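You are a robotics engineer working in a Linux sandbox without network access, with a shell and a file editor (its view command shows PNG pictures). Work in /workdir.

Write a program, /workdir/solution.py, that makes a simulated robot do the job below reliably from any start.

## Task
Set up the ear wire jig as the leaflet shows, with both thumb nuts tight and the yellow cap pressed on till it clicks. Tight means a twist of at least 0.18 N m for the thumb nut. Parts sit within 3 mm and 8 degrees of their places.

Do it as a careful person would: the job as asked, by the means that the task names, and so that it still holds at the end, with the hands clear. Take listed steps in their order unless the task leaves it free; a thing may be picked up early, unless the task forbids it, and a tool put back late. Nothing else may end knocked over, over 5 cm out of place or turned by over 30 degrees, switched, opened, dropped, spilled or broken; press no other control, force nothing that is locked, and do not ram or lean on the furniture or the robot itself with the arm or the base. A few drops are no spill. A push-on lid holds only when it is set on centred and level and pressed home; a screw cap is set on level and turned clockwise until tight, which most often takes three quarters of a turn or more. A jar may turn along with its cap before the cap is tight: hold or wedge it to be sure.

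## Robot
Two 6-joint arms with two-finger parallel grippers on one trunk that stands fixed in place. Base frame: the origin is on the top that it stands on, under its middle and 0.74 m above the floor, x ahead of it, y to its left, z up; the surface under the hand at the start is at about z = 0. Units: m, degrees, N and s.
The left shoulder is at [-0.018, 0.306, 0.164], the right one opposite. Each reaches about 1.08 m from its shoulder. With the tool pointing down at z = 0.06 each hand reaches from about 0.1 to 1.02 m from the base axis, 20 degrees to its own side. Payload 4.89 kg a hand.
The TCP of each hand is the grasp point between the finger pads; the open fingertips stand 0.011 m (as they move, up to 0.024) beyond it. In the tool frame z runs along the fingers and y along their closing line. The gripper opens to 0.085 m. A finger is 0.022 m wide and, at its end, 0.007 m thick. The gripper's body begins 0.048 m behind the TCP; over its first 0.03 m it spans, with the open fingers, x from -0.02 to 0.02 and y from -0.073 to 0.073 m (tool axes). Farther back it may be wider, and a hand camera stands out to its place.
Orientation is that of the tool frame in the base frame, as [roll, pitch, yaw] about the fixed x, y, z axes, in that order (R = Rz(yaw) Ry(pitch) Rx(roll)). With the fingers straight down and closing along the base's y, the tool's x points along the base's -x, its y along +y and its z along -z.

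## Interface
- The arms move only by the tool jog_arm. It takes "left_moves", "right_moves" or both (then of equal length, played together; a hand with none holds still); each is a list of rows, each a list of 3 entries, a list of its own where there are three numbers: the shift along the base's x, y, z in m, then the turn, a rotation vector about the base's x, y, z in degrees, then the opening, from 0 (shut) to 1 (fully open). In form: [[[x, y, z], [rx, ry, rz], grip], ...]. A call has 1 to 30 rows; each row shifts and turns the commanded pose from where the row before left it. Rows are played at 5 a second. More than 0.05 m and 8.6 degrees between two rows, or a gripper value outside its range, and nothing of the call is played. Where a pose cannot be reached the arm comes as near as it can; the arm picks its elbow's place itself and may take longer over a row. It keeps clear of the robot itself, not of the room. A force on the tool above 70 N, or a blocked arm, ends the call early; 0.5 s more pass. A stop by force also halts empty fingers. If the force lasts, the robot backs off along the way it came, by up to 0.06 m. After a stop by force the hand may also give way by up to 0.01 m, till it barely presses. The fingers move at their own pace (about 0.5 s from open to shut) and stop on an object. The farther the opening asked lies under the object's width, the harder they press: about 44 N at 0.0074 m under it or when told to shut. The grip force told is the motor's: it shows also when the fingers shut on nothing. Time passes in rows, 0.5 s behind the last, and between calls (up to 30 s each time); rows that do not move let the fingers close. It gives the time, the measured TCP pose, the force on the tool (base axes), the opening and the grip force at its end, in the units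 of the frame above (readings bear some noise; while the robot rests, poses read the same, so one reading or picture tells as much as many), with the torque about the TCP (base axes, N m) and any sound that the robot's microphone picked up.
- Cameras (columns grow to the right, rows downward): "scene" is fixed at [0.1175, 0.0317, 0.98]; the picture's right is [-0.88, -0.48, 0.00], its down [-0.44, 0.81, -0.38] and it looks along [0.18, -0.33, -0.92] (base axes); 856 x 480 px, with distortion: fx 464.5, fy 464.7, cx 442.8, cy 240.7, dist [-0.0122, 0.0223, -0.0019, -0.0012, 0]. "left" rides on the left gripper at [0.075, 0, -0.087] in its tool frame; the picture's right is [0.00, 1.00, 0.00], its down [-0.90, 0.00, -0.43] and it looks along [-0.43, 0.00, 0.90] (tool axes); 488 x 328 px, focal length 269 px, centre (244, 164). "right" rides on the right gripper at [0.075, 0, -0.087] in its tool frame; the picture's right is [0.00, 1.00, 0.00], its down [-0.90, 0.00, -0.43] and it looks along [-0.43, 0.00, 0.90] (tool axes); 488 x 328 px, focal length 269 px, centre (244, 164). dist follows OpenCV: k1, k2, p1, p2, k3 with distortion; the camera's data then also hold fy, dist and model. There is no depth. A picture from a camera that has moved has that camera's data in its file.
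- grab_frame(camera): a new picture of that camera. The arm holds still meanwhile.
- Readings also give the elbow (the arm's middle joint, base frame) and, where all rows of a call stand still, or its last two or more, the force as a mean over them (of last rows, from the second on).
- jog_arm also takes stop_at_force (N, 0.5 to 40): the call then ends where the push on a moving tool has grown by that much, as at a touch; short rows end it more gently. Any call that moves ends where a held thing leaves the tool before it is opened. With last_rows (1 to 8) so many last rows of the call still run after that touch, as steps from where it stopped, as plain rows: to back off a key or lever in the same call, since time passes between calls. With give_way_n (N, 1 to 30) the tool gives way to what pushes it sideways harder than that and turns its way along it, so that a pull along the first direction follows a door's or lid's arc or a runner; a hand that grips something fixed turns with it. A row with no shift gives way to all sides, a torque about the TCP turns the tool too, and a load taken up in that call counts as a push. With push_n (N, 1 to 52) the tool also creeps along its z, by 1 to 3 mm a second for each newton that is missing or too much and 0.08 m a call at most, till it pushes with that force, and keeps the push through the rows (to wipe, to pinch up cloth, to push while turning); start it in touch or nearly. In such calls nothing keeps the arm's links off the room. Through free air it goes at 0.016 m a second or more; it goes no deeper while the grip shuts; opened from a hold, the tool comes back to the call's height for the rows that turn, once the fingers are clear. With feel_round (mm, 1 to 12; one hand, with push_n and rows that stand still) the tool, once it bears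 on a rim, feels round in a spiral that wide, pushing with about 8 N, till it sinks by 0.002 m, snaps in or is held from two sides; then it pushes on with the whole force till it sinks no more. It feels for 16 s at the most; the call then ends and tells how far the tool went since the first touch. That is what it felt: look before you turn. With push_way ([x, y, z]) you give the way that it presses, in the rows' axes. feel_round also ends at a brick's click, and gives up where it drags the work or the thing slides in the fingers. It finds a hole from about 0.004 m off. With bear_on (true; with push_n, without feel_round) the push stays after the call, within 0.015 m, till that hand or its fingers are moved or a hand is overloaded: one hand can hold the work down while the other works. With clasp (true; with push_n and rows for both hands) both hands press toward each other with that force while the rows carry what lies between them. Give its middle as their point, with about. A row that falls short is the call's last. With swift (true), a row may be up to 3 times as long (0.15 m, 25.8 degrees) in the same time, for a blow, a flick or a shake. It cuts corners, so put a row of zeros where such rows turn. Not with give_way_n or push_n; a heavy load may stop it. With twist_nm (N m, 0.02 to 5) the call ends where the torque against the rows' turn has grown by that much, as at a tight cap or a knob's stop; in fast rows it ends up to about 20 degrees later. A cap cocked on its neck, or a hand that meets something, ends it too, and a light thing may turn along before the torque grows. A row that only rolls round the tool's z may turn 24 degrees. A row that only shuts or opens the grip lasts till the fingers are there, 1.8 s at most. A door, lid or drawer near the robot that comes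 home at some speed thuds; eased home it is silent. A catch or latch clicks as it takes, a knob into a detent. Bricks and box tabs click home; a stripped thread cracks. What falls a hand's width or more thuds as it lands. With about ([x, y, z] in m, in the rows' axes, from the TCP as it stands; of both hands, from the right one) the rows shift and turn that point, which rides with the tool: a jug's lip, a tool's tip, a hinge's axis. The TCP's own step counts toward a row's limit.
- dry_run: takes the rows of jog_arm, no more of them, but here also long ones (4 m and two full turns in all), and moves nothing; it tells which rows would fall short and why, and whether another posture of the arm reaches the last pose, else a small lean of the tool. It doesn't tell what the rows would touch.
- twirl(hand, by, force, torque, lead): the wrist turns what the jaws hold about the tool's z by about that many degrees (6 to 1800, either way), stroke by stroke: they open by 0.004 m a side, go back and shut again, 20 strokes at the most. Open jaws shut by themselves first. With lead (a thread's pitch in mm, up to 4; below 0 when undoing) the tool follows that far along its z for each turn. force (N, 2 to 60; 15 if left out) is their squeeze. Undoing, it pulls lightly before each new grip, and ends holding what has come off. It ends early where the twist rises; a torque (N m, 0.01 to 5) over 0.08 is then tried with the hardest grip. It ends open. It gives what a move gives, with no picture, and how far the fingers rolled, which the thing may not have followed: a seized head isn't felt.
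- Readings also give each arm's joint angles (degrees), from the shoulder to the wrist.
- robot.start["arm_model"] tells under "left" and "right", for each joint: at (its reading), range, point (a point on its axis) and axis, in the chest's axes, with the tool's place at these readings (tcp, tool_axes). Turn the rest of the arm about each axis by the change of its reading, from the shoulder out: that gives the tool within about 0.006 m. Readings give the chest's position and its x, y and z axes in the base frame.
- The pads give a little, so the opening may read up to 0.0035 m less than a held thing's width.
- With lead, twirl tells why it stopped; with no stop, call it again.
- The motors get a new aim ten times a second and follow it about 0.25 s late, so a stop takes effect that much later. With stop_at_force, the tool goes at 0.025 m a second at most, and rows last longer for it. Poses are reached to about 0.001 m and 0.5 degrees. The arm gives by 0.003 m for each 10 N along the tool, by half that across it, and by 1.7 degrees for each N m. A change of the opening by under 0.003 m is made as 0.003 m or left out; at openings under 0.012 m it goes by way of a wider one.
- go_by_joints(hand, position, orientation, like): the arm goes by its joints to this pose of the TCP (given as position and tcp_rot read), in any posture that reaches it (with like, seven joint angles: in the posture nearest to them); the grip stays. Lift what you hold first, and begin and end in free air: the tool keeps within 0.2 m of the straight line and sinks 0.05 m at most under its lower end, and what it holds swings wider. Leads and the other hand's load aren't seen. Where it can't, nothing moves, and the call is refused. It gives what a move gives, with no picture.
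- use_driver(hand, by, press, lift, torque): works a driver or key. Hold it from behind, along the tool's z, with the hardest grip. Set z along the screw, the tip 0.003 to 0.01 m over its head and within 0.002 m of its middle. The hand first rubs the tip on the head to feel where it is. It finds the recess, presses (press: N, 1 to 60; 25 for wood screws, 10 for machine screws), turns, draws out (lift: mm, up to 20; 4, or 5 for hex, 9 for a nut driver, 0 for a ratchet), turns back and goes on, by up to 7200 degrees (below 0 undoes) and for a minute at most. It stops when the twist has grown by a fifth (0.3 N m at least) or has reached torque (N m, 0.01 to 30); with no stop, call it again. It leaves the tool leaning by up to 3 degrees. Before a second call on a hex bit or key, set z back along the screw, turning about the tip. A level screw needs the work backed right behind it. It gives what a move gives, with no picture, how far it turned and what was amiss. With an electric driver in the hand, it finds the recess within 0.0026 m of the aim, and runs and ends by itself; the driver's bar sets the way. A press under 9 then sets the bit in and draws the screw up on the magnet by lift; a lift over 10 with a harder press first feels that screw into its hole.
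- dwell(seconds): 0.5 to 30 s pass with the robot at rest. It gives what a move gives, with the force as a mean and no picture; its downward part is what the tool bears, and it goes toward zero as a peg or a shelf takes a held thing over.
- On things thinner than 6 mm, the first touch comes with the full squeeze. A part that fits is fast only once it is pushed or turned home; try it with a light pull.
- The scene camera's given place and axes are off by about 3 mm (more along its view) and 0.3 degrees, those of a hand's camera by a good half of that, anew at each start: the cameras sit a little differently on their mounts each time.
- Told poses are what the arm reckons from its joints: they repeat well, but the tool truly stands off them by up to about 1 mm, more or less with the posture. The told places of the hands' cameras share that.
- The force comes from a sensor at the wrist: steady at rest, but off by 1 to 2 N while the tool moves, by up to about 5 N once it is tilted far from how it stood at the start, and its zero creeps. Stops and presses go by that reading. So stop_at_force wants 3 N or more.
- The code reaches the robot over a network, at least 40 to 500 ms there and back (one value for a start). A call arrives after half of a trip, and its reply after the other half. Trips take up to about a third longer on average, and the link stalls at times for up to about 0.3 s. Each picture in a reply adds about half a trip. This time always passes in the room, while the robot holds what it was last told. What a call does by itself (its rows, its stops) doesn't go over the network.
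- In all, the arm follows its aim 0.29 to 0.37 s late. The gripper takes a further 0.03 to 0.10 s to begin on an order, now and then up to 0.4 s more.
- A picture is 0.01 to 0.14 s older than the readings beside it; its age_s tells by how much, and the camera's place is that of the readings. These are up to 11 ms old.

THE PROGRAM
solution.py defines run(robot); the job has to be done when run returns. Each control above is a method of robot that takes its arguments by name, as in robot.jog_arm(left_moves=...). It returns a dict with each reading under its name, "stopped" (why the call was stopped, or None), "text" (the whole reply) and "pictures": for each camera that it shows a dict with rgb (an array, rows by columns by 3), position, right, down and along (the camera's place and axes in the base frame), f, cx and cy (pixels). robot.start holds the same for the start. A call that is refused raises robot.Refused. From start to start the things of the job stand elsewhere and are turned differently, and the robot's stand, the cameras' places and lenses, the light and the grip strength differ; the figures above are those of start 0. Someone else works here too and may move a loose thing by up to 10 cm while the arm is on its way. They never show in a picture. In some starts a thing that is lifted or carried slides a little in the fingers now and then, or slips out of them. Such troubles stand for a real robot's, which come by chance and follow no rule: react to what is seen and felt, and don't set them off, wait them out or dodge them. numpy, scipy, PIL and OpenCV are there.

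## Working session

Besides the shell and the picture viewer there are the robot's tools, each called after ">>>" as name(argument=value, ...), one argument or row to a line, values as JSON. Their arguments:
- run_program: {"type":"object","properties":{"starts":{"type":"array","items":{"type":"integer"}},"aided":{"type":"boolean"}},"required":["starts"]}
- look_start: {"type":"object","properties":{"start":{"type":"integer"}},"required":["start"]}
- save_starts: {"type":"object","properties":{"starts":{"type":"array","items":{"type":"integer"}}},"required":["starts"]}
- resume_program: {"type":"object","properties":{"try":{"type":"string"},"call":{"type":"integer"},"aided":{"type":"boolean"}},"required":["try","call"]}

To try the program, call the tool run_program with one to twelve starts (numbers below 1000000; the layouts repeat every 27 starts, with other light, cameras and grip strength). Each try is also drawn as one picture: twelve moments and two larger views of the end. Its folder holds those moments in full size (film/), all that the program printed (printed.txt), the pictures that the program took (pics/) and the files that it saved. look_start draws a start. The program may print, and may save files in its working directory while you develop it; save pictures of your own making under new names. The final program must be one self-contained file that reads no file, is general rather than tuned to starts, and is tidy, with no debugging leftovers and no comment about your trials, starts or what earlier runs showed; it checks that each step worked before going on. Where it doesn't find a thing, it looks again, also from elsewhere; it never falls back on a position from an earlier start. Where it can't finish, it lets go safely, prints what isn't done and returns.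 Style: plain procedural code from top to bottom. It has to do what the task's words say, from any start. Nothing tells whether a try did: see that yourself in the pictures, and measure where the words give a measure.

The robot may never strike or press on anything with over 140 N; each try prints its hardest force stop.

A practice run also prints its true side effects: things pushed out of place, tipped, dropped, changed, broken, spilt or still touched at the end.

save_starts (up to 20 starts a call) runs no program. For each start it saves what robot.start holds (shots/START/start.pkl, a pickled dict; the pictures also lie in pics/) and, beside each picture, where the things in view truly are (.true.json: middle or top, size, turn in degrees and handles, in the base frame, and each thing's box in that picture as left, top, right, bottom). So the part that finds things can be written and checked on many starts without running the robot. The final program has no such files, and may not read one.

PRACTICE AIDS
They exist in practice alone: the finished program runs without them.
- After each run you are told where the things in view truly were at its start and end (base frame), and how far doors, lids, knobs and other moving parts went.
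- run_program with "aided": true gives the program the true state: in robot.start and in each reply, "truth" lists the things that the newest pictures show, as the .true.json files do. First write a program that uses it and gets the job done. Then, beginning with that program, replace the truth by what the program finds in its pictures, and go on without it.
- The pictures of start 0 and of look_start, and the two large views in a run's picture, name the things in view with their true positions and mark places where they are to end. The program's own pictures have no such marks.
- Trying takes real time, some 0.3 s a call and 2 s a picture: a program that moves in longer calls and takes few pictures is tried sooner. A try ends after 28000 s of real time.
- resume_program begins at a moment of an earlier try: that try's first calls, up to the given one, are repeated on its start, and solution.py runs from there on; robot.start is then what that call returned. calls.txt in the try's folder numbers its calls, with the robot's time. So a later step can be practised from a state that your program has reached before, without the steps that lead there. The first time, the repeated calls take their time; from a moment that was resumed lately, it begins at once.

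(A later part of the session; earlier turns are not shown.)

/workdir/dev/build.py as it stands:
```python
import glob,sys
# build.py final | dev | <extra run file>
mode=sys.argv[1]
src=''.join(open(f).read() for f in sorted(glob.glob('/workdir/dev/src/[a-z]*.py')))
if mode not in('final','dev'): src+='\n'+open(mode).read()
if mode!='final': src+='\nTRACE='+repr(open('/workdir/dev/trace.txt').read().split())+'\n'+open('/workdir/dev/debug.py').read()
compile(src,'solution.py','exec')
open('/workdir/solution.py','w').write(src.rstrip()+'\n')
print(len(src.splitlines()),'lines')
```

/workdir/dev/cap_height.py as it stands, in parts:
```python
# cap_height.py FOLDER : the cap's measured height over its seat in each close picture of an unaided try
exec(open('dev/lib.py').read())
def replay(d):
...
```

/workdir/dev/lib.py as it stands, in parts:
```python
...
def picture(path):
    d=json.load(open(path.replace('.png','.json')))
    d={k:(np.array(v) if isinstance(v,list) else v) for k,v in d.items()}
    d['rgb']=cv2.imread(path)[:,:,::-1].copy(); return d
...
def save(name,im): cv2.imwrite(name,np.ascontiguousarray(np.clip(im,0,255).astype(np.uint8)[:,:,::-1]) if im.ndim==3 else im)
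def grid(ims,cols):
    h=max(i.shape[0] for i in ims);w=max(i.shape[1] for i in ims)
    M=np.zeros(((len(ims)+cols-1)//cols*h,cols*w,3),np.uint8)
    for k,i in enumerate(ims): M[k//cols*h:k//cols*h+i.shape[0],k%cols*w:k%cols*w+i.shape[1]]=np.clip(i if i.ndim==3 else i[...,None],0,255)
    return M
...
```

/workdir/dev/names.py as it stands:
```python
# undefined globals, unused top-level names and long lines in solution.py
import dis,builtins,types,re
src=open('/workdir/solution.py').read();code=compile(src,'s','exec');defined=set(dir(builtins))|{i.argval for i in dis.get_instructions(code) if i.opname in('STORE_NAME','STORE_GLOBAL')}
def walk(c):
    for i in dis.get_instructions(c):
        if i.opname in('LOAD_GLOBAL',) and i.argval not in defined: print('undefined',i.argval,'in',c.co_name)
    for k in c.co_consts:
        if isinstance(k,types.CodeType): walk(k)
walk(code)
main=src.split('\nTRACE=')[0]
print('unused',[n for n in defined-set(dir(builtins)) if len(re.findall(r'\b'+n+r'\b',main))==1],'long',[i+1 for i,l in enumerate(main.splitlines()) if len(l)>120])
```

```bash
cd /workdir && grep -n -B16 "\] press " runs/041_start220/log.txt | cut -c1-150 | grep -v feel_down | head -36; python dev/build.py final; python dev/names.py; awk 'length>120' solution.py; grep -n "def passes" -A26 solution.py; grep -n "def press_cap_again" -A10 solution.py
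```

```text
75-[93 3267s cpu23]    jog_arm 6  [0.3774, -0.546, 0.1233] [-179.8, -0.2, 143.5] F [-0.2, 1.0, 1.0] M [-0.13, -0.02, 0.0] w 0.0 34.3  ["right joints a
76-[94 3271s cpu23]    jog_arm 15 {'stop_at_force': 5} [0.3777, -0.5462, 0.0711] [-179.8, -0.2, 143.5] F [-0.4, 1.0, 1.6] M [-0.13, -0.03, -0.03] w 0.
78-[95 3272s cpu23]    jog_arm 1  [0.3777, -0.5462, 0.0711] [-179.7, -0.1, 143.5] F [-1.4, 1.9, 6.5] M [-0.11, 0.0, -0.03] w 0.0 32.8  ["right joints 
79-[96 3273s cpu23]    jog_arm 1  [0.3778, -0.5463, 0.071] [-179.7, -0.1, 143.5] F [-1.9, 2.4, 9.1] M [-0.09, 0.02, -0.03] w 0.0 32.6  ["right joints 
80-[97 3274s cpu23]    jog_arm 1  [0.3778, -0.5464, 0.071] [-179.7, -0.2, 143.5] F [-3.2, 3.7, 14.9] M [-0.06, 0.07, -0.03] w 0.0 33.1  ["right joints
81-[98 3275s cpu23]    jog_arm 1  [0.3778, -0.5464, 0.0709] [-179.7, -0.2, 143.5] F [-4.2, 4.3, 17.9] M [-0.02, 0.07, -0.02] w 0.0 33.0  ["right joint
82-[99 3276s cpu23]    jog_arm 1  [0.3779, -0.5464, 0.0709] [-179.7, -0.2, 143.5] F [-5.1, 5.5, 23.6] M [-0.04, 0.11, -0.03] w 0.0 32.8  ["right joint
83-[100 3277s cpu23]    jog_arm 1  [0.3779, -0.5464, 0.0709] [-179.7, -0.2, 143.5] F [-6.0, 5.9, 26.5] M [0.01, 0.11, -0.03] w 0.0 32.7  ["right joint
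84-[101 3278s cpu23]    jog_arm 1  [0.3779, -0.5464, 0.0708] [-179.7, -0.2, 143.5] F [-7.0, 7.1, 31.9] M [0.02, 0.16, -0.02] w 0.0 33.2  ["right joint
85-[102 3279s cpu23]    jog_arm 1  [0.3779, -0.5464, 0.0708] [-179.7, -0.2, 143.5] F [-7.8, 7.6, 34.9] M [0.03, 0.14, -0.03] w 0.0 33.2  ["right joint
86-[103 3280s cpu23]    jog_arm 1  [0.3779, -0.5464, 0.0707] [-179.7, -0.2, 143.5] F [-8.9, 8.3, 40.6] M [0.08, 0.16, -0.03] w 0.0 32.8  ["right joint
87-[104 3281s cpu23]    jog_arm 1  [0.3779, -0.5464, 0.0707] [-179.7, -0.2, 143.5] F [-9.2, 9.0, 43.4] M [0.08, 0.24, -0.03] w 0.0 32.9  ["right joint
88-[105 3282s cpu23]    jog_arm 1  [0.3779, -0.5464, 0.0706] [-179.7, -0.2, 143.5] F [-10.3, 9.8, 49.2] M [0.12, 0.26, -0.03] w 0.0 33.2  ["right join
89-[106 3284s cpu23]    jog_arm 5  [0.3778, -0.5463, 0.0711] [-179.8, -0.2, 143.5] F [-0.3, 1.2, 1.8] M [-0.13, -0.02, -0.03] w 0.0 32.8  ["right join
90-[107 3286s cpu23]    jog_arm 6  [0.3776, -0.5463, 0.1265] [-179.7, -0.1, 143.5] F [-0.1, 1.3, 0.3] M [-0.17, 0.0, -0.03] w 0.0 35.0  ["right joints
91:[107 3286s cpu23] press [{'kind': 'pivot cap', 'pose': [377.8, -545.7, 32.0, 0.0, 0.0, -0.2], 'score': 1.0}, 45]  -> None
--
109-[127 3318s cpu24] as_seated ['small former', [338.7, -579.6, 6.0, 0.0, 0.0, -0.2], ['view124', 'view127']]  -> {'kind': 'small former', 'pose': [3
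110-[127 3318s cpu24] as_seated ['large former', [304.6, -613.5, 6.0, 0.0, 0.0, -0.2], ['view124', 'view127']]  -> {'kind': 'large former', 'pose': [3
111-[127 3318s cpu24] as_seated ['stop peg', [304.8, -545.5, 6.0, 0.0, 0.0, -0.2], ['view124', 'view127']]  -> {'kind': 'stop peg', 'pose': [304.6, -5
112-[127 3318s cpu24] as_seated ['stop peg', [338.5, -647.6, 6.0, 0.0, 0.0, -0.2], ['view124', 'view127']]  -> {'kind': 'stop peg', 'pose': [338.6, -6
113-[127 3318s cpu24] as_seated ['stop peg', [304.5, -647.5, 6.0, 0.0, 0.0, -0.2], ['view124', 'view127']]  -> {'kind': 'stop peg', 'pose': [304.6, -6
114-[127 3318s cpu24] as_seated ['pivot cap', [377.8, -545.7, 32.0, 0.0, 0.0, -0.2], ['view124', 'view127']]  -> {'kind': 'pivot cap', 'pose': [377.9,
115-[127 3318s cpu24] check_all []  -> None
116-[129 3322s cpu24]    jog_arm 6  [0.3778, -0.5455, 0.1228] [-179.9, 0.0, 113.4] F [0.1, 1.4, 0.6] M [-0.18, 0.02, 0.0] w 0.0 31.9  ["right joints a
117-[130 3326s cpu24]    jog_arm 15 {'stop_at_force': 5} [0.3783, -0.546, 0.0723] [-179.9, 0.0, 113.4] F [0.0, 1.2, 1.9] M [-0.18, 0.0, -0.01] w 0.0 3
119-[131 3327s cpu24]    jog_arm 1  [0.3784, -0.5461, 0.0722] [-179.9, 0.0, 113.4] F [-0.2, 1.7, 6.0] M [-0.16, 0.07, -0.01] w 0.0 32.3  ["right joint
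120-[132 3328s cpu24]    jog_arm 1  [0.3786, -0.5463, 0.072] [-179.9, 0.0, 113.4] F [-1.8, 3.0, 12.0] M [-0.11, 0.1, -0.01] w 0.0 33.4  ["right joints
121-[133 3329s cpu24]    jog_arm 1  [0.3785, -0.5461, 0.072] [180.0, 0.2, 113.4] F [-1.0, 1.9, 14.1] M [-0.13, 0.04, -0.01] w 0.0 32.9  ["right joints
122-[134 3330s cpu24]    jog_arm 1  [0.3785, -0.546, 0.0708] [-179.9, -0.1, 113.4] F [-3.4, 4.8, 15.9] M [-0.1, 0.13, 0.01] w 0.0 33.0  ["right joints
123-[135 3331s cpu24]    jog_arm 2  [0.3783, -0.5459, 0.0721] [-179.9, 0.0, 113.4] F [0.2, 1.4, 0.2] M [-0.21, 0.04, -0.01] w 0.0 31.8  ["right joints
124-[136 3333s cpu24]    jog_arm 6  [0.3781, -0.5458, 0.1268] [-179.9, 0.0, 113.4] F [-0.3, 0.9, -0.2] M [-0.11, -0.03, -0.03] w 0.0 31.7  ["right joi
125:[136 3333s cpu24] press [{'kind': 'pivot cap', 'pose': [377.8, -545.7, 32.0, 0.0, 0.0, -0.2], 'score': 1.0}, 45]  -> None
1881 lines
unused ['run'] long []
1387:def passes(thing, first, last, solids):
1388-    """Whether a thing can go from one shift of its place to another without running into the solids."""
1389-    points = np.vstack([rim_points(thing["solids"]), middle_of(thing)])
1390-    gaps = gap_to_solids(points + np.linspace(first, last, 9)[:, None], np.zeros(len(points)), solids)
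1391-    return gaps.min() >= min(gaps[0] - 0.001, 0.002)
1392-
1393-
1394-def higher_than(level, solids):
1395-    return [solid for solid in solids if rim_points([solid])[:, 2].max() > level + 0.002]
1396-
1397-
1398-def way_out(s, thing, tool, width):
1399-    """The least sideways shift that brings a gripped thing out from under the fitted parts, if there is one."""
1400-    solids, fitted = obstacles(s, [thing]), grown(solids_of(s["seated"]), 0.003)
1401-    around = higher_than(rim_points(thing["solids"])[:, 2].min(), solids)
1402-    for far, yaw in itertools.product(np.arange(0, 0.05, 0.005), range(0, 360, 15)):
1403-        shift = far * pose(yaw=yaw)[:3, 0]
1404-        if passes(thing, shift, shift + 0.035 * UP, fitted) and passes(thing, 0, shift, around):
1405-            passing = np.array([shifted(tool, share * shift) for share in (0.5, 1)])
1406-            if not far or np.isfinite(cramped(s, passing, width, solids)).all():
1407-                return shift
1408-    return np.zeros(3)
1409-
1410-
1411-def ways_to_shove(s, thing):
1412-    """Ways to push a thing along, the most useful first: poses of the shut hand behind it, and the hand's shift."""
1413-    solids, rim = obstacles(s, [thing]), rim_points(thing["solids"])
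1841:def press_cap_again(s):
1842-    """A knock on the lever can prise the cap out of its catch, by too little to be seen: so press it once more."""
1843-    cap = next(thing for thing in s["seated"] if thing["kind"] == "pivot cap")
1844-    s["seated"], s["clicked"] = without(s["seated"], [cap]), False
1845-    press(s, cap, 45)
1846-    s["seated"].append(cap)
1847-    if s["clicked"]:
1848-        print("The pivot cap had come up, and has clicked home again.")
1849-
1850-
1851-def stand_clear(s):
```

>>> run_program(
  starts=[222,223,224,225,226,227,228,229,230,231,232,233],
)

```text
start 222: the program ran to its end; ended at 1058 s after 516 calls; force stops 0; side effects: none; picture: runs/042_start222/film.png
truly, at the start (base frame, m): large former middle [0.463, -0.476, 0.017], turned 22.0 degrees; small former middle [0.486, -0.416, 0.017], turned -22.0 degrees; stop peg middle [0.42, -0.416, 0.017], turned 157.0 degrees; stop peg middle [0.307, -0.621, 0.017], turned 164.0 degrees; stop peg middle [0.239, -0.364, 0.017], turned -59.0 degrees; wire guide middle [0.35, 0.023, 0.006], turned -90.0 degrees; bending lever middle [0.452, -0.28, 0.013], turned 116.0 degrees; nylon roller middle [0.267, -0.057, 0.007], turned -100.0 degrees; thumb nut middle [0.116, -0.001, 0.008], turned 60.0 degrees; thumb nut middle [0.194, 0.087, 0.008], turned -1.0 degrees; pivot cap middle [0.472, -0.082, 0.008], turned 19.0 degrees; leaflet middle [0.621, -0.276, 0.133], turned -89.0 degrees; ladybird head middle [0.427, 0.125, 0.006], turned -90.0 degrees; ladybird eye middle [0.491, 0.106, 0.007], turned 90.0 degrees; right wing case middle [0.312, 0.137, 0.006], turned -90.0 degrees; ladybird eye middle [0.491, 0.156, 0.007], turned 90.0 degrees
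truly, at the end (base frame, m): large former middle [0.304, -0.314, 0.023], turned -23.0 degrees; small former middle [0.338, -0.28, 0.023], turned -7.0 degrees; stop peg middle [0.304, -0.348, 0.023], turned 141.0 degrees; stop peg middle [0.339, -0.348, 0.023], turned 89.0 degrees; stop peg middle [0.304, -0.246, 0.023], turned -104.0 degrees; wire guide middle [0.317, -0.198, 0.026], turned -90.0 degrees; bending lever middle [0.378, -0.322, 0.033], turned -89.0 degrees; nylon roller middle [0.377, -0.291, 0.039], turned -147.0 degrees; thumb nut middle [0.283, -0.198, 0.039], turned 2.0 degrees; thumb nut middle [0.351, -0.198, 0.04], turned -39.0 degrees; pivot cap middle [0.377, -0.246, 0.04], turned 0.0 degrees; leaflet middle [0.63, 0.43, 0.133], turned -90.0 degrees; leaf plaque middle [0.373, 0.43, 0.018], turned -90.0 degrees; ladybird feeler middle [0.366, 0.602, 0.005], turned 0.0 degrees; leaflet middle [0.621, -0.276, 0.133], turned -89.0 degrees
A thumb nut is tightened to 0.29 N m.
A thumb nut is tightened to 0.29 N m.
The jig is set up.

start 223: the program ran to its end; ended at 1195 s after 543 calls; force stops 0; side effects: none; picture: runs/042_start223/film.png
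truly, at the start (base frame, m): large former middle [0.228, -0.447, 0.017], turned -60.0 degrees; small former middle [0.213, -0.632, 0.017], turned 116.0 degrees; stop peg middle [0.388, -0.61, 0.017], turned 150.0 degrees; stop peg middle [0.434, -0.411, 0.017], turned -132.0 degrees; wire guide middle [0.353, -0.003, 0.006], turned -15.0 degrees; bending lever middle [0.451, -0.281, 0.013], turned -90.0 degrees; nylon roller middle [0.199, 0.035, 0.007], turned -75.0 degrees; thumb nut middle [0.168, -0.233, 0.008], turned -82.0 degrees; thumb nut middle [0.364, -0.132, 0.008], turned 2.0 degrees; pivot cap middle [0.11, -0.099, 0.008], turned -127.0 degrees; leaflet middle [0.59, -0.297, 0.133], turned -92.0 degrees; ladybird eye middle [0.491, 0.106, 0.007], turned 90.0 degrees; ladybird head middle [0.427, 0.125, 0.006], turned -90.0 degrees; ladybird eye middle [0.491, 0.156, 0.007], turned 90.0 degrees; right wing case middle [0.312, 0.137, 0.006], turned -90.0 degrees; ladybird spot middle [0.491, 0.208, 0.007], turned 90.0 degrees
truly, at the end (base frame, m): large former middle [0.304, -0.314, 0.023], turned -91.0 degrees; small former middle [0.339, -0.28, 0.023], turned -137.0 degrees; stop peg middle [0.305, -0.246, 0.023], turned -144.0 degrees; stop peg middle [0.304, -0.348, 0.023], turned 136.0 degrees; stop peg middle [0.339, -0.347, 0.023], turned -162.0 degrees; wire guide middle [0.317, -0.198, 0.026], turned -90.0 degrees; bending lever middle [0.377, -0.323, 0.033], turned -90.0 degrees; nylon roller middle [0.377, -0.291, 0.039], turned -135.0 degrees; thumb nut middle [0.283, -0.198, 0.039], turned -138.0 degrees; thumb nut middle [0.351, -0.198, 0.039], turned -21.0 degrees; pivot cap middle [0.377, -0.246, 0.04], turned -173.0 degrees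; leaflet middle [0.63, 0.43, 0.133], turned -90.0 degrees; leaf plaque middle [0.373, 0.43, 0.018], turned -90.0 degrees; leaflet middle [0.59, -0.297, 0.133], turned -92.0 degrees
A thumb nut is tightened to 0.40 N m.
A thumb nut is tightened to 0.40 N m.
The jig is set up.

start 224: the program ran to its end; ended at 1187 s after 545 calls; force stops 0; side effects: none; picture: runs/042_start224/film.png
truly, at the start (base frame, m): large former middle [0.459, -0.608, 0.017], turned -26.0 degrees; stop peg middle [0.451, -0.457, 0.017], turned -153.0 degrees; stop peg middle [0.414, -0.749, 0.017], turned 43.0 degrees; wire guide middle [0.27, -0.072, 0.006], turned -88.0 degrees; bending lever middle [0.472, -0.118, 0.013], turned 46.0 degrees; nylon roller middle [0.234, -0.262, 0.007], turned -21.0 degrees; thumb nut middle [0.069, -0.181, 0.008], turned 160.0 degrees; thumb nut middle [0.363, -0.117, 0.008], turned 164.0 degrees; pivot cap middle [0.305, -0.145, 0.008], turned -138.0 degrees; leaflet middle [0.606, -0.476, 0.133], turned -88.0 degrees; ladybird eye middle [0.491, 0.006, 0.007], turned 90.0 degrees; ladybird eye middle [0.491, 0.056, 0.007], turned 90.0 degrees; ladybird spot middle [0.491, 0.108, 0.007], turned 90.0 degrees; ladybird head middle [0.427, 0.025, 0.006], turned -90.0 degrees; ladybird spot middle [0.491, 0.16, 0.007], turned 90.0 degrees; right wing case middle [0.312, 0.037, 0.006], turned -90.0 degrees
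truly, at the end (base frame, m): large former middle [0.304, -0.414, 0.023], turned -11.0 degrees; small former middle [0.338, -0.38, 0.023], turned -156.0 degrees; stop peg middle [0.304, -0.448, 0.023], turned -94.0 degrees; stop peg middle [0.304, -0.346, 0.023], turned -137.0 degrees; stop peg middle [0.339, -0.448, 0.023], turned 73.0 degrees; wire guide middle [0.317, -0.297, 0.026], turned -90.0 degrees; bending lever middle [0.378, -0.423, 0.033], turned -90.0 degrees; nylon roller middle [0.378, -0.391, 0.039], turned 69.0 degrees; thumb nut middle [0.351, -0.298, 0.039], turned 147.0 degrees; thumb nut middle [0.283, -0.298, 0.039], turned 121.0 degrees; pivot cap middle [0.377, -0.346, 0.04], turned 178.0 degrees; ladybird feeler middle [0.456, 0.502, 0.005], turned 0.0 degrees; ladybird feeler middle [0.366, 0.502, 0.005], turned 0.0 degrees; leaflet middle [0.63, 0.33, 0.133], turned -90.0 degrees; leaf plaque middle [0.373, 0.33, 0.018], turned -90.0 degrees
A thumb nut is tightened to 0.40 N m.
A thumb nut is tightened to 0.40 N m.
The jig is set up.

start 225: the program ran to its end; ended at 1153 s after 532 calls; force stops 0; side effects: none; picture: runs/042_start225/film.png
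truly, at the start (base frame, m): large former middle [0.418, -0.577, 0.017], turned -77.0 degrees; small former middle [0.354, -0.938, 0.017], turned -173.0 degrees; stop peg middle [0.14, -0.71, 0.017], turned 156.0 degrees; stop peg middle [0.21, -0.865, 0.017], turned -25.0 degrees; wire guide middle [0.143, -0.621, 0.006], turned -5.0 degrees; bending lever middle [0.258, -0.419, 0.013], turned -165.0 degrees; thumb nut middle [0.263, -0.263, 0.008], turned -144.0 degrees; thumb nut middle [0.449, -0.471, 0.008], turned -47.0 degrees; pivot cap middle [0.193, -0.307, 0.008], turned 74.0 degrees; ladybird spot middle [0.491, -0.04, 0.007], turned 90.0 degrees; ladybird spot middle [0.491, -0.092, 0.007], turned 90.0 degrees; ladybird collar middle [0.427, -0.07, 0.006], turned -90.0 degrees; ladybird eye middle [0.491, -0.144, 0.007], turned 90.0 degrees; ladybird head middle [0.427, -0.175, 0.006], turned -90.0 degrees; ladybird eye middle [0.491, -0.194, 0.007], turned 90.0 degrees; left wing case middle [0.312, -0.067, 0.006], turned -90.0 degrees
truly, at the end (base frame, m): large former middle [0.305, -0.614, 0.023], turned -93.0 degrees; small former middle [0.339, -0.58, 0.023], turned 113.0 degrees; stop peg middle [0.339, -0.648, 0.023], turned -160.0 degrees; stop peg middle [0.304, -0.546, 0.023], turned 168.0 degrees; stop peg middle [0.304, -0.648, 0.023], turned 140.0 degrees; wire guide middle [0.318, -0.498, 0.026], turned 90.0 degrees; bending lever middle [0.378, -0.622, 0.033], turned -90.0 degrees; nylon roller middle [0.377, -0.591, 0.039], turned 107.0 degrees; thumb nut middle [0.283, -0.498, 0.039], turned 157.0 degrees; thumb nut middle [0.351, -0.498, 0.039], turned -120.0 degrees; pivot cap middle [0.377, -0.546, 0.04], turned 90.0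 degrees; right wing case middle [0.312, -0.163, 0.006], turned -90.0 degrees; ladybird head middle [0.427, -0.175, 0.006], turned -90.0 degrees; left wing case middle [0.312, -0.067, 0.006], turned -90.0 degrees; ladybird leg middle [0.444, 0.361, 0.005], turned 0.0 degrees; ladybird eye middle [0.491, -0.194, 0.007], turned 90.0 degrees
A thumb nut is tightened to 0.40 N m.
A thumb nut is tightened to 0.38 N m.
The jig is set up.

start 226: the program ran to its end; ended at 1310 s after 562 calls; force stops 0; side effects: none; picture: runs/042_start226/film.png
truly, at the start (base frame, m): large former middle [0.504, -0.766, 0.017], turned -147.0 degrees; small former middle [0.225, -0.661, 0.017], turned 154.0 degrees; stop peg middle [0.314, -0.847, 0.017], turned -120.0 degrees; stop peg middle [0.138, -0.834, 0.017], turned 121.0 degrees; stop peg middle [0.446, -0.641, 0.017], turned -85.0 degrees; wire guide middle [0.179, -0.489, 0.006], turned 119.0 degrees; bending lever middle [0.459, -0.495, 0.013], turned -102.0 degrees; nylon roller middle [0.487, -0.313, 0.007], turned -110.0 degrees; thumb nut middle [0.368, -0.203, 0.008], turned -138.0 degrees; thumb nut middle [0.332, -0.313, 0.008], turned 162.0 degrees; pivot cap middle [0.276, -0.333, 0.008], turned -1.0 degrees; ladybird spot middle [0.491, 0.008, 0.007], turned 90.0 degrees; ladybird eye middle [0.491, -0.044, 0.007], turned 90.0 degrees; ladybird collar middle [0.426, 0.03, 0.006], turned -90.0 degrees; ladybird spot middle [0.491, 0.06, 0.007], turned 90.0 degrees; ladybird head middle [0.427, -0.075, 0.006], turned -90.0 degrees
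truly, at the end (base frame, m): large former middle [0.304, -0.514, 0.023], turned -147.0 degrees; small former middle [0.338, -0.48, 0.023], turned -161.0 degrees; stop peg middle [0.305, -0.446, 0.023], turned 166.0 degrees; stop peg middle [0.304, -0.548, 0.023], turned -119.0 degrees; stop peg middle [0.338, -0.548, 0.023], turned -85.0 degrees; wire guide middle [0.317, -0.398, 0.026], turned 90.0 degrees; bending lever middle [0.378, -0.522, 0.033], turned -90.0 degrees; nylon roller middle [0.378, -0.491, 0.039], turned -140.0 degrees; thumb nut middle [0.283, -0.398, 0.039], turned -163.0 degrees; thumb nut middle [0.351, -0.398, 0.039], turned 148.0 degrees; pivot cap middle [0.377, -0.446, 0.04], turned 44.0 degrees; right wing case middle [0.312, -0.063, 0.006], turned -90.0 degrees; ladybird head middle [0.427, -0.075, 0.006], turned -90.0 degrees
A thumb nut is tightened to 0.40 N m.
A thumb nut is tightened to 0.40 N m.
The jig is set up.

start 227: the program ran to its end; ended at 1391 s after 636 calls; force stops 0; side effects: none; picture: runs/042_start227/film.png
truly, at the start (base frame, m): large former middle [0.471, -0.761, 0.017], turned 175.0 degrees; small former middle [0.344, -0.309, 0.017], turned -86.0 degrees; stop peg middle [0.233, -0.683, 0.017], turned 24.0 degrees; stop peg middle [0.407, -0.643, 0.017], turned -102.0 degrees; stop peg middle [0.17, -0.625, 0.017], turned 99.0 degrees; wire guide middle [0.163, -0.525, 0.006], turned -158.0 degrees; bending lever middle [0.225, -0.275, 0.013], turned 178.0 degrees; nylon roller middle [0.259, -0.208, 0.007], turned 98.0 degrees; thumb nut middle [0.226, -0.323, 0.008], turned 141.0 degrees; thumb nut middle [0.383, -0.137, 0.008], turned 62.0 degrees; pivot cap middle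 [0.396, -0.296, 0.008], turned 86.0 degrees; ladybird eye middle [0.491, -0.044, 0.007], turned 90.0 degrees; ladybird eye middle [0.491, -0.094, 0.007], turned 90.0 degrees; ladybird head middle [0.427, -0.075, 0.006], turned -90.0 degrees; ladybird spot middle [0.491, 0.008, 0.007], turned 90.0 degrees; ladybird collar middle [0.426, 0.03, 0.006], turned -90.0 degrees
truly, at the end (base frame, m): large former middle [0.304, -0.514, 0.023], turned 176.0 degrees; small former middle [0.338, -0.48, 0.023], turned -116.0 degrees; stop peg middle [0.304, -0.548, 0.023], turned 129.0 degrees; stop peg middle [0.338, -0.548, 0.023], turned -101.0 degrees; stop peg middle [0.304, -0.445, 0.023], turned 21.0 degrees; wire guide middle [0.317, -0.398, 0.026], turned -90.0 degrees; bending lever middle [0.377, -0.522, 0.033], turned -90.0 degrees; nylon roller middle [0.377, -0.491, 0.039], turned 38.0 degrees; thumb nut middle [0.351, -0.398, 0.039], turned 126.0 degrees; thumb nut middle [0.283, -0.398, 0.039], turned 130.0 degrees; pivot cap middle [0.377, -0.446, 0.04], turned 54.0 degrees; leaflet middle [0.58, -0.378, 0.133], turned -103.0 degrees; right wing case middle [0.312, -0.063, 0.006], turned -90.0 degrees; ladybird head middle [0.427, -0.075, 0.006], turned -90.0 degrees
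A thumb nut is tightened to 0.40 N m.
Trying the thumb nut again: stopped in row 8 (right hand): the held thing left the tool; the commanded pose is now the measured one.
A thumb nut is tightened to 0.40 N m.
The jig is set up.

start 228: the program ran to its end; ended at 2478 s after 1094 calls; force stops 0; side effects: none; picture: runs/042_start228/film.png
truly, at the start (base frame, m): large former middle [0.462, -0.48, 0.017], turned 144.0 degrees; small former middle [0.205, -0.517, 0.017], turned -37.0 degrees; stop peg middle [0.327, -0.115, 0.017], turned -136.0 degrees; stop peg middle [0.367, -0.422, 0.017], turned 20.0 degrees; wire guide middle [0.435, -0.161, 0.006], turned -98.0 degrees; bending lever middle [0.452, -0.351, 0.013], turned -107.0 degrees; nylon roller middle [0.201, -0.081, 0.007], turned 55.0 degrees; thumb nut middle [0.139, -0.296, 0.008], turned -42.0 degrees; thumb nut middle [0.476, -0.102, 0.008], turned -82.0 degrees; pivot cap middle [0.195, -0.266, 0.008], turned 52.0 degrees; leaflet middle [0.615, -0.31, 0.133], turned -89.0 degrees; ladybird eye middle [0.491, 0.106, 0.007], turned 90.0 degrees; ladybird head middle [0.427, 0.125, 0.006], turned -90.0 degrees; ladybird eye middle [0.491, 0.156, 0.007], turned 90.0 degrees
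truly, at the end (base frame, m): large former middle [0.462, -0.48, 0.017], turned 144.0 degrees; stop peg middle [0.327, -0.115, 0.017], turned -136.0 degrees; stop peg middle [0.241, -0.04, 0.017], turned -97.0 degrees; stop peg middle [0.367, -0.422, 0.017], turned 20.0 degrees; wire guide middle [0.317, -0.198, 0.026], turned -90.0 degrees; bending lever middle [0.378, -0.323, 0.033], turned -90.0 degrees; nylon roller middle [0.378, -0.291, 0.039], turned 11.0 degrees; thumb nut middle [0.283, -0.198, 0.039], turned 21.0 degrees; thumb nut middle [0.351, -0.198, 0.039], turned -118.0 degrees; pivot cap middle [0.377, -0.246, 0.04], turned 83.0 degrees; leaflet middle [0.63, 0.43, 0.133], turned -90.0 degrees; leaflet middle [0.615, -0.31, 0.133], turned -89.0 degrees
A thumb nut is tightened to 0.40 N m.
A thumb nut is tightened to 0.40 N m.
Trying the small former again: the fingers did not close on the small former.
Trying the small former again: stopped in row 5 (right hand): the held thing left the tool; the commanded pose is now the measured one.
Trying the small former again: the small former cannot be got at.
Trying the small former again: the small former cannot be got at.
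Trying the small former again: the small former cannot be got at.
Trying the small former again: the small former cannot be got at.
Trying the small former again: the small former cannot be got at.
Trying the small former again: the small former cannot be got at.
Trying the small former again: the small former cannot be got at.
Stopped, as the arm fell short.  Not fitted: small former, large former, stop peg, stop peg, stop peg.

start 229: the program ran to its end; ended at 1149 s after 582 calls; force stops 0; side effects: none; picture: runs/042_start229/film.png
truly, at the start (base frame, m): large former middle [0.418, -0.766, 0.017], turned 164.0 degrees; small former middle [0.458, -0.584, 0.017], turned -13.0 degrees; stop peg middle [0.361, -0.793, 0.017], turned 77.0 degrees; stop peg middle [0.442, -0.491, 0.017], turned 138.0 degrees; stop peg middle [0.242, -0.631, 0.006], turned 92.0 degrees; wire guide middle [0.29, -0.227, 0.006], turned 85.0 degrees; bending lever middle [0.223, -0.365, 0.013], turned -107.0 degrees; nylon roller middle [0.422, -0.189, 0.007], turned 152.0 degrees; thumb nut middle [0.426, -0.3, 0.008], turned 116.0 degrees; thumb nut middle [0.445, -0.413, 0.008], turned 68.0 degrees; ladybird eye middle [0.491, -0.044, 0.007], turned 90.0 degrees; ladybird head middle [0.427, -0.025, 0.006], turned -90.0 degrees; ladybird eye middle [0.491, 0.006, 0.007], turned 90.0 degrees; ladybird spot middle [0.491, 0.058, 0.007], turned 90.0 degrees; ladybird collar middle [0.426, 0.08, 0.006], turned -90.0 degrees; right wing case middle [0.312, -0.013, 0.006], turned -90.0 degrees
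truly, at the end (base frame, m): large former middle [0.304, -0.464, 0.023], turned 180.0 degrees; small former middle [0.338, -0.43, 0.023], turned 2.0 degrees; stop peg middle [0.304, -0.396, 0.023], turned 17.0 degrees; stop peg middle [0.338, -0.498, 0.023], turned 124.0 degrees; stop peg middle [0.304, -0.498, 0.023], turned -18.0 degrees; wire guide middle [0.317, -0.348, 0.026], turned 90.0 degrees; bending lever middle [0.377, -0.473, 0.033], turned -90.0 degrees; nylon roller middle [0.378, -0.442, 0.039], turned 112.0 degrees; thumb nut middle [0.283, -0.348, 0.039], turned 103.0 degrees; thumb nut middle [0.351, -0.348, 0.039], turned 69.0 degrees; pivot cap middle [0.377, -0.396, 0.04], turned 62.0 degrees; ladybird leg middle [0.444, 0.511, 0.005], turned 0.0 degrees; ladybird feeler middle [0.456, 0.452, 0.005], turned 0.0 degrees; ladybird leg middle [0.444, 0.558, 0.005], turned 0.0 degrees; ladybird feeler middle [0.366, 0.452, 0.005], turned 0.0 degrees; ladybird leg middle [0.334, 0.511, 0.005], turned 0.0 degrees
A thumb nut is tightened to 0.40 N m.
A thumb nut is tightened to 0.40 N m.
The jig is set up.

start 230: the program ran to its end; ended at 1285 s after 620 calls; force stops 0; side effects: none; picture: runs/042_start230/film.png
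truly, at the start (base frame, m): large former middle [0.464, -0.513, 0.017], turned -4.0 degrees; small former middle [0.257, -0.606, 0.017], turned -42.0 degrees; stop peg middle [0.126, -0.244, 0.017], turned 68.0 degrees; stop peg middle [0.224, -0.314, 0.017], turned 4.0 degrees; stop peg middle [0.489, -0.632, 0.017], turned -48.0 degrees; bending lever middle [0.393, -0.432, 0.013], turned 173.0 degrees; nylon roller middle [0.313, 0.054, 0.007], turned 76.0 degrees; thumb nut middle [0.221, -0.136, 0.008], turned 139.0 degrees; thumb nut middle [0.21, -0.215, 0.008], turned 88.0 degrees; pivot cap middle [0.232, 0.035, 0.008], turned 44.0 degrees; leaflet middle [0.605, -0.341, 0.133], turned -88.0 degrees; ladybird head middle [0.427, 0.125, 0.006], turned -90.0 degrees; ladybird eye middle [0.491, 0.106, 0.007], turned 90.0 degrees; right wing case middle [0.312, 0.137, 0.006], turned -90.0 degrees; ladybird eye middle [0.491, 0.156, 0.007], turned 90.0 degrees; ladybird spot middle [0.491, 0.208, 0.007], turned 90.0 degrees
truly, at the end (base frame, m): large former middle [0.305, -0.313, 0.023], turned -50.0 degrees; small former middle [0.338, -0.279, 0.023], turned -99.0 degrees; stop peg middle [0.338, -0.348, 0.023], turned 82.0 degrees; stop peg middle [0.304, -0.246, 0.023], turned -41.0 degrees; stop peg middle [0.304, -0.347, 0.023], turned -33.0 degrees; wire guide middle [0.317, -0.198, 0.026], turned -90.0 degrees; bending lever middle [0.377, -0.322, 0.033], turned -90.0 degrees; nylon roller middle [0.377, -0.291, 0.039], turned 25.0 degrees; thumb nut middle [0.351, -0.198, 0.039], turned 125.0 degrees; thumb nut middle [0.283, -0.198, 0.039], turned 55.0 degrees; pivot cap middle [0.377, -0.246, 0.04], turned -1.0 degrees; leaflet middle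 [0.63, 0.43, 0.133], turned -90.0 degrees; leaflet middle [0.605, -0.341, 0.133], turned -88.0 degrees
A thumb nut is tightened to 0.40 N m.
Trying the thumb nut again: the thumb nut is no longer where it was.
A thumb nut is tightened to 0.40 N m.
Trying the small former again: the small former did not come along.
The jig is set up.

start 231: the program ran to its end; ended at 1398 s after 553 calls; force stops 0; side effects: none; picture: runs/042_start231/film.png
truly, at the start (base frame, m): large former middle [0.365, -0.692, 0.017], turned 91.0 degrees; small former middle [0.173, -0.502, 0.017], turned -23.0 degrees; stop peg middle [0.437, -0.457, 0.017], turned 69.0 degrees; stop peg middle [0.436, -0.562, 0.017], turned 52.0 degrees; stop peg middle [0.361, -0.576, 0.006], turned 86.0 degrees; wire guide middle [0.235, -0.183, 0.006], turned -13.0 degrees; bending lever middle [0.391, -0.379, 0.013], turned -93.0 degrees; nylon roller middle [0.38, -0.174, 0.007], turned -129.0 degrees; thumb nut middle [0.319, -0.207, 0.008], turned 48.0 degrees; thumb nut middle [0.428, -0.19, 0.008], turned -161.0 degrees; pivot cap middle [0.131, -0.262, 0.008], turned -55.0 degrees; ladybird eye middle [0.441, 0.006, 0.007], turned 90.0 degrees; leaflet middle [0.568, -0.306, 0.133], turned -88.0 degrees; ladybird head middle [0.377, 0.025, 0.006], turned -90.0 degrees; ladybird eye middle [0.441, 0.056, 0.007], turned 90.0 degrees; ladybird spot middle [0.441, 0.108, 0.007], turned 90.0 degrees
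truly, at the end (base frame, m): large former middle [0.254, -0.414, 0.023], turned -110.0 degrees; small former middle [0.288, -0.38, 0.023], turned -83.0 degrees; stop peg middle [0.254, -0.346, 0.023], turned 39.0 degrees; stop peg middle [0.288, -0.448, 0.023], turned 37.0 degrees; stop peg middle [0.254, -0.448, 0.023], turned -91.0 degrees; wire guide middle [0.267, -0.298, 0.026], turned -90.0 degrees; bending lever middle [0.327, -0.423, 0.033], turned -90.0 degrees; nylon roller middle [0.328, -0.391, 0.039], turned -174.0 degrees; thumb nut middle [0.233, -0.298, 0.039], turned 25.0 degrees; thumb nut middle [0.301, -0.298, 0.04], turned -166.0 degrees; pivot cap middle [0.327, -0.346, 0.04], turned -26.0 degrees; leaflet middle [0.58, 0.33, 0.133], turned -90.0 degrees; leaflet middle [0.568, -0.306, 0.133], turned -88.0 degrees
A thumb nut is tightened to 0.34 N m.
A thumb nut is tightened to 0.34 N m.
The jig is set up.

start 232: the program ran to its end; ended at 1581 s after 692 calls; force stops 0; side effects: none; picture: runs/042_start232/film.png
truly, at the start (base frame, m): large former middle [0.43, -0.339, 0.017], turned -92.0 degrees; small former middle [0.382, -0.427, 0.017], turned -177.0 degrees; stop peg middle [0.414, -0.605, 0.017], turned 102.0 degrees; stop peg middle [0.138, -0.288, 0.017], turned -61.0 degrees; wire guide middle [0.391, 0.031, 0.006], turned 175.0 degrees; bending lever middle [0.461, -0.289, 0.013], turned -90.0 degrees; nylon roller middle [0.294, -0.091, 0.007], turned -137.0 degrees; thumb nut middle [0.435, -0.109, 0.008], turned -134.0 degrees; thumb nut middle [0.214, -0.335, 0.008], turned -164.0 degrees; pivot cap middle [0.349, -0.086, 0.008], turned -134.0 degrees; leaflet middle [0.595, -0.34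, 0.133], turned -93.0 degrees; ladybird eye middle [0.491, 0.106, 0.007], turned 90.0 degrees; ladybird head middle [0.427, 0.125, 0.006], turned -90.0 degrees; ladybird eye middle [0.491, 0.156, 0.007], turned 90.0 degrees; right wing case middle [0.312, 0.137, 0.006], turned -90.0 degrees
truly, at the end (base frame, m): large former middle [0.304, -0.314, 0.023], turned 109.0 degrees; small former middle [0.338, -0.28, 0.023], turned -146.0 degrees; stop peg middle [0.304, -0.347, 0.023], turned 102.0 degrees; stop peg middle [0.338, -0.348, 0.023], turned -46.0 degrees; stop peg middle [0.304, -0.246, 0.023], turned 35.0 degrees; wire guide middle [0.317, -0.198, 0.026], turned 90.0 degrees; bending lever middle [0.377, -0.322, 0.033], turned -90.0 degrees; nylon roller middle [0.377, -0.29, 0.039], turned -166.0 degrees; thumb nut middle [0.283, -0.198, 0.039], turned -146.0 degrees; thumb nut middle [0.351, -0.198, 0.039], turned 166.0 degrees; pivot cap middle [0.377, -0.246, 0.04], turned -163.0 degrees; leaflet middle [0.63, 0.43, 0.133], turned -90.0 degrees; leaflet middle [0.595, -0.34, 0.133], turned -93.0 degrees
A thumb nut is tightened to 0.40 N m.
Trying the thumb nut again: the thumb nut is no longer where it was.
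A thumb nut is tightened to 0.40 N m.
Trying the large former again: stopped in row 6 (right hand): the held thing left the tool; the commanded pose is now the measured one.
The jig is set up.

start 233: the program ran to its end; ended at 1328 s after 658 calls; force stops 0; side effects: none; picture: runs/042_start233/film.png
truly, at the start (base frame, m): large former middle [0.455, -0.83, 0.017], turned -3.0 degrees; stop peg middle [0.482, -0.516, 0.017], turned -85.0 degrees; stop peg middle [0.063, -0.642, 0.017], turned 8.0 degrees; stop peg middle [0.218, -0.595, 0.017], turned 24.0 degrees; wire guide middle [0.433, -0.203, 0.006], turned 156.0 degrees; bending lever middle [0.443, -0.481, 0.013], turned -92.0 degrees; nylon roller middle [0.458, -0.317, 0.007], turned 112.0 degrees; thumb nut middle [0.396, -0.305, 0.008], turned -46.0 degrees; thumb nut middle [0.194, -0.53, 0.008], turned 152.0 degrees; pivot cap middle [0.136, -0.304, 0.008], turned -6.0 degrees; ladybird head middle [0.427, -0.075, 0.006], turned -90.0 degrees; right wing case middle [0.312, -0.063, 0.006], turned -90.0 degrees; ladybird collar middle [0.426, 0.03, 0.006], turned -90.0 degrees; left wing case middle [0.312, 0.033, 0.006], turned -90.0 degrees; ladybird eye middle [0.491, -0.044, 0.007], turned 90.0 degrees; ladybird spot middle [0.491, 0.008, 0.007], turned 90.0 degrees
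truly, at the end (base frame, m): large former middle [0.304, -0.514, 0.023], turned 12.0 degrees; small former middle [0.338, -0.48, 0.023], turned -105.0 degrees; stop peg middle [0.305, -0.548, 0.023], turned -115.0 degrees; stop peg middle [0.338, -0.548, 0.023], turned -127.0 degrees; stop peg middle [0.304, -0.446, 0.023], turned 54.0 degrees; wire guide middle [0.318, -0.397, 0.026], turned 90.0 degrees; bending lever middle [0.377, -0.523, 0.033], turned -90.0 degrees; nylon roller middle [0.378, -0.491, 0.039], turned 81.0 degrees; thumb nut middle [0.351, -0.398, 0.039], turned -67.0 degrees; thumb nut middle [0.283, -0.398, 0.039], turned 24.0 degrees; pivot cap middle [0.377, -0.446, 0.04], turned 10.0 degrees; right wing case middle [0.312, -0.063, 0.006], turned -90.0 degrees; ladybird head middle [0.427, -0.075, 0.006], turned -90.0 degrees
Trying the thumb nut again: the fingers did not close on the thumb nut.
A thumb nut is tightened to 0.40 N m.
Trying the thumb nut again: the arm fell short.
A thumb nut is tightened to 0.40 N m.
The jig is set up.
```

```bash
cd /workdir; cp solution.py dev/solution_042.py; python - <<'E'
exec(open('dev/lib.py').read())
P=sorted(glob.glob('runs/042_start228/pics/*_right.png'),key=lambda p:int(os.path.basename(p).split('_')[0]))
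print(len(P))
ims=[]
for p in P[-24:]:
    q=picture(p); im=cv2.resize(q['rgb'],None,fx=.6,fy=.6,interpolation=cv2.INTER_AREA); cv2.putText(im,os.path.basename(p)[:4],(3,16),0,.55,(0,255,255),2); ims.append(im)
save('/tmp/b.png',grid(ims,6))
E
```

```text
293
```

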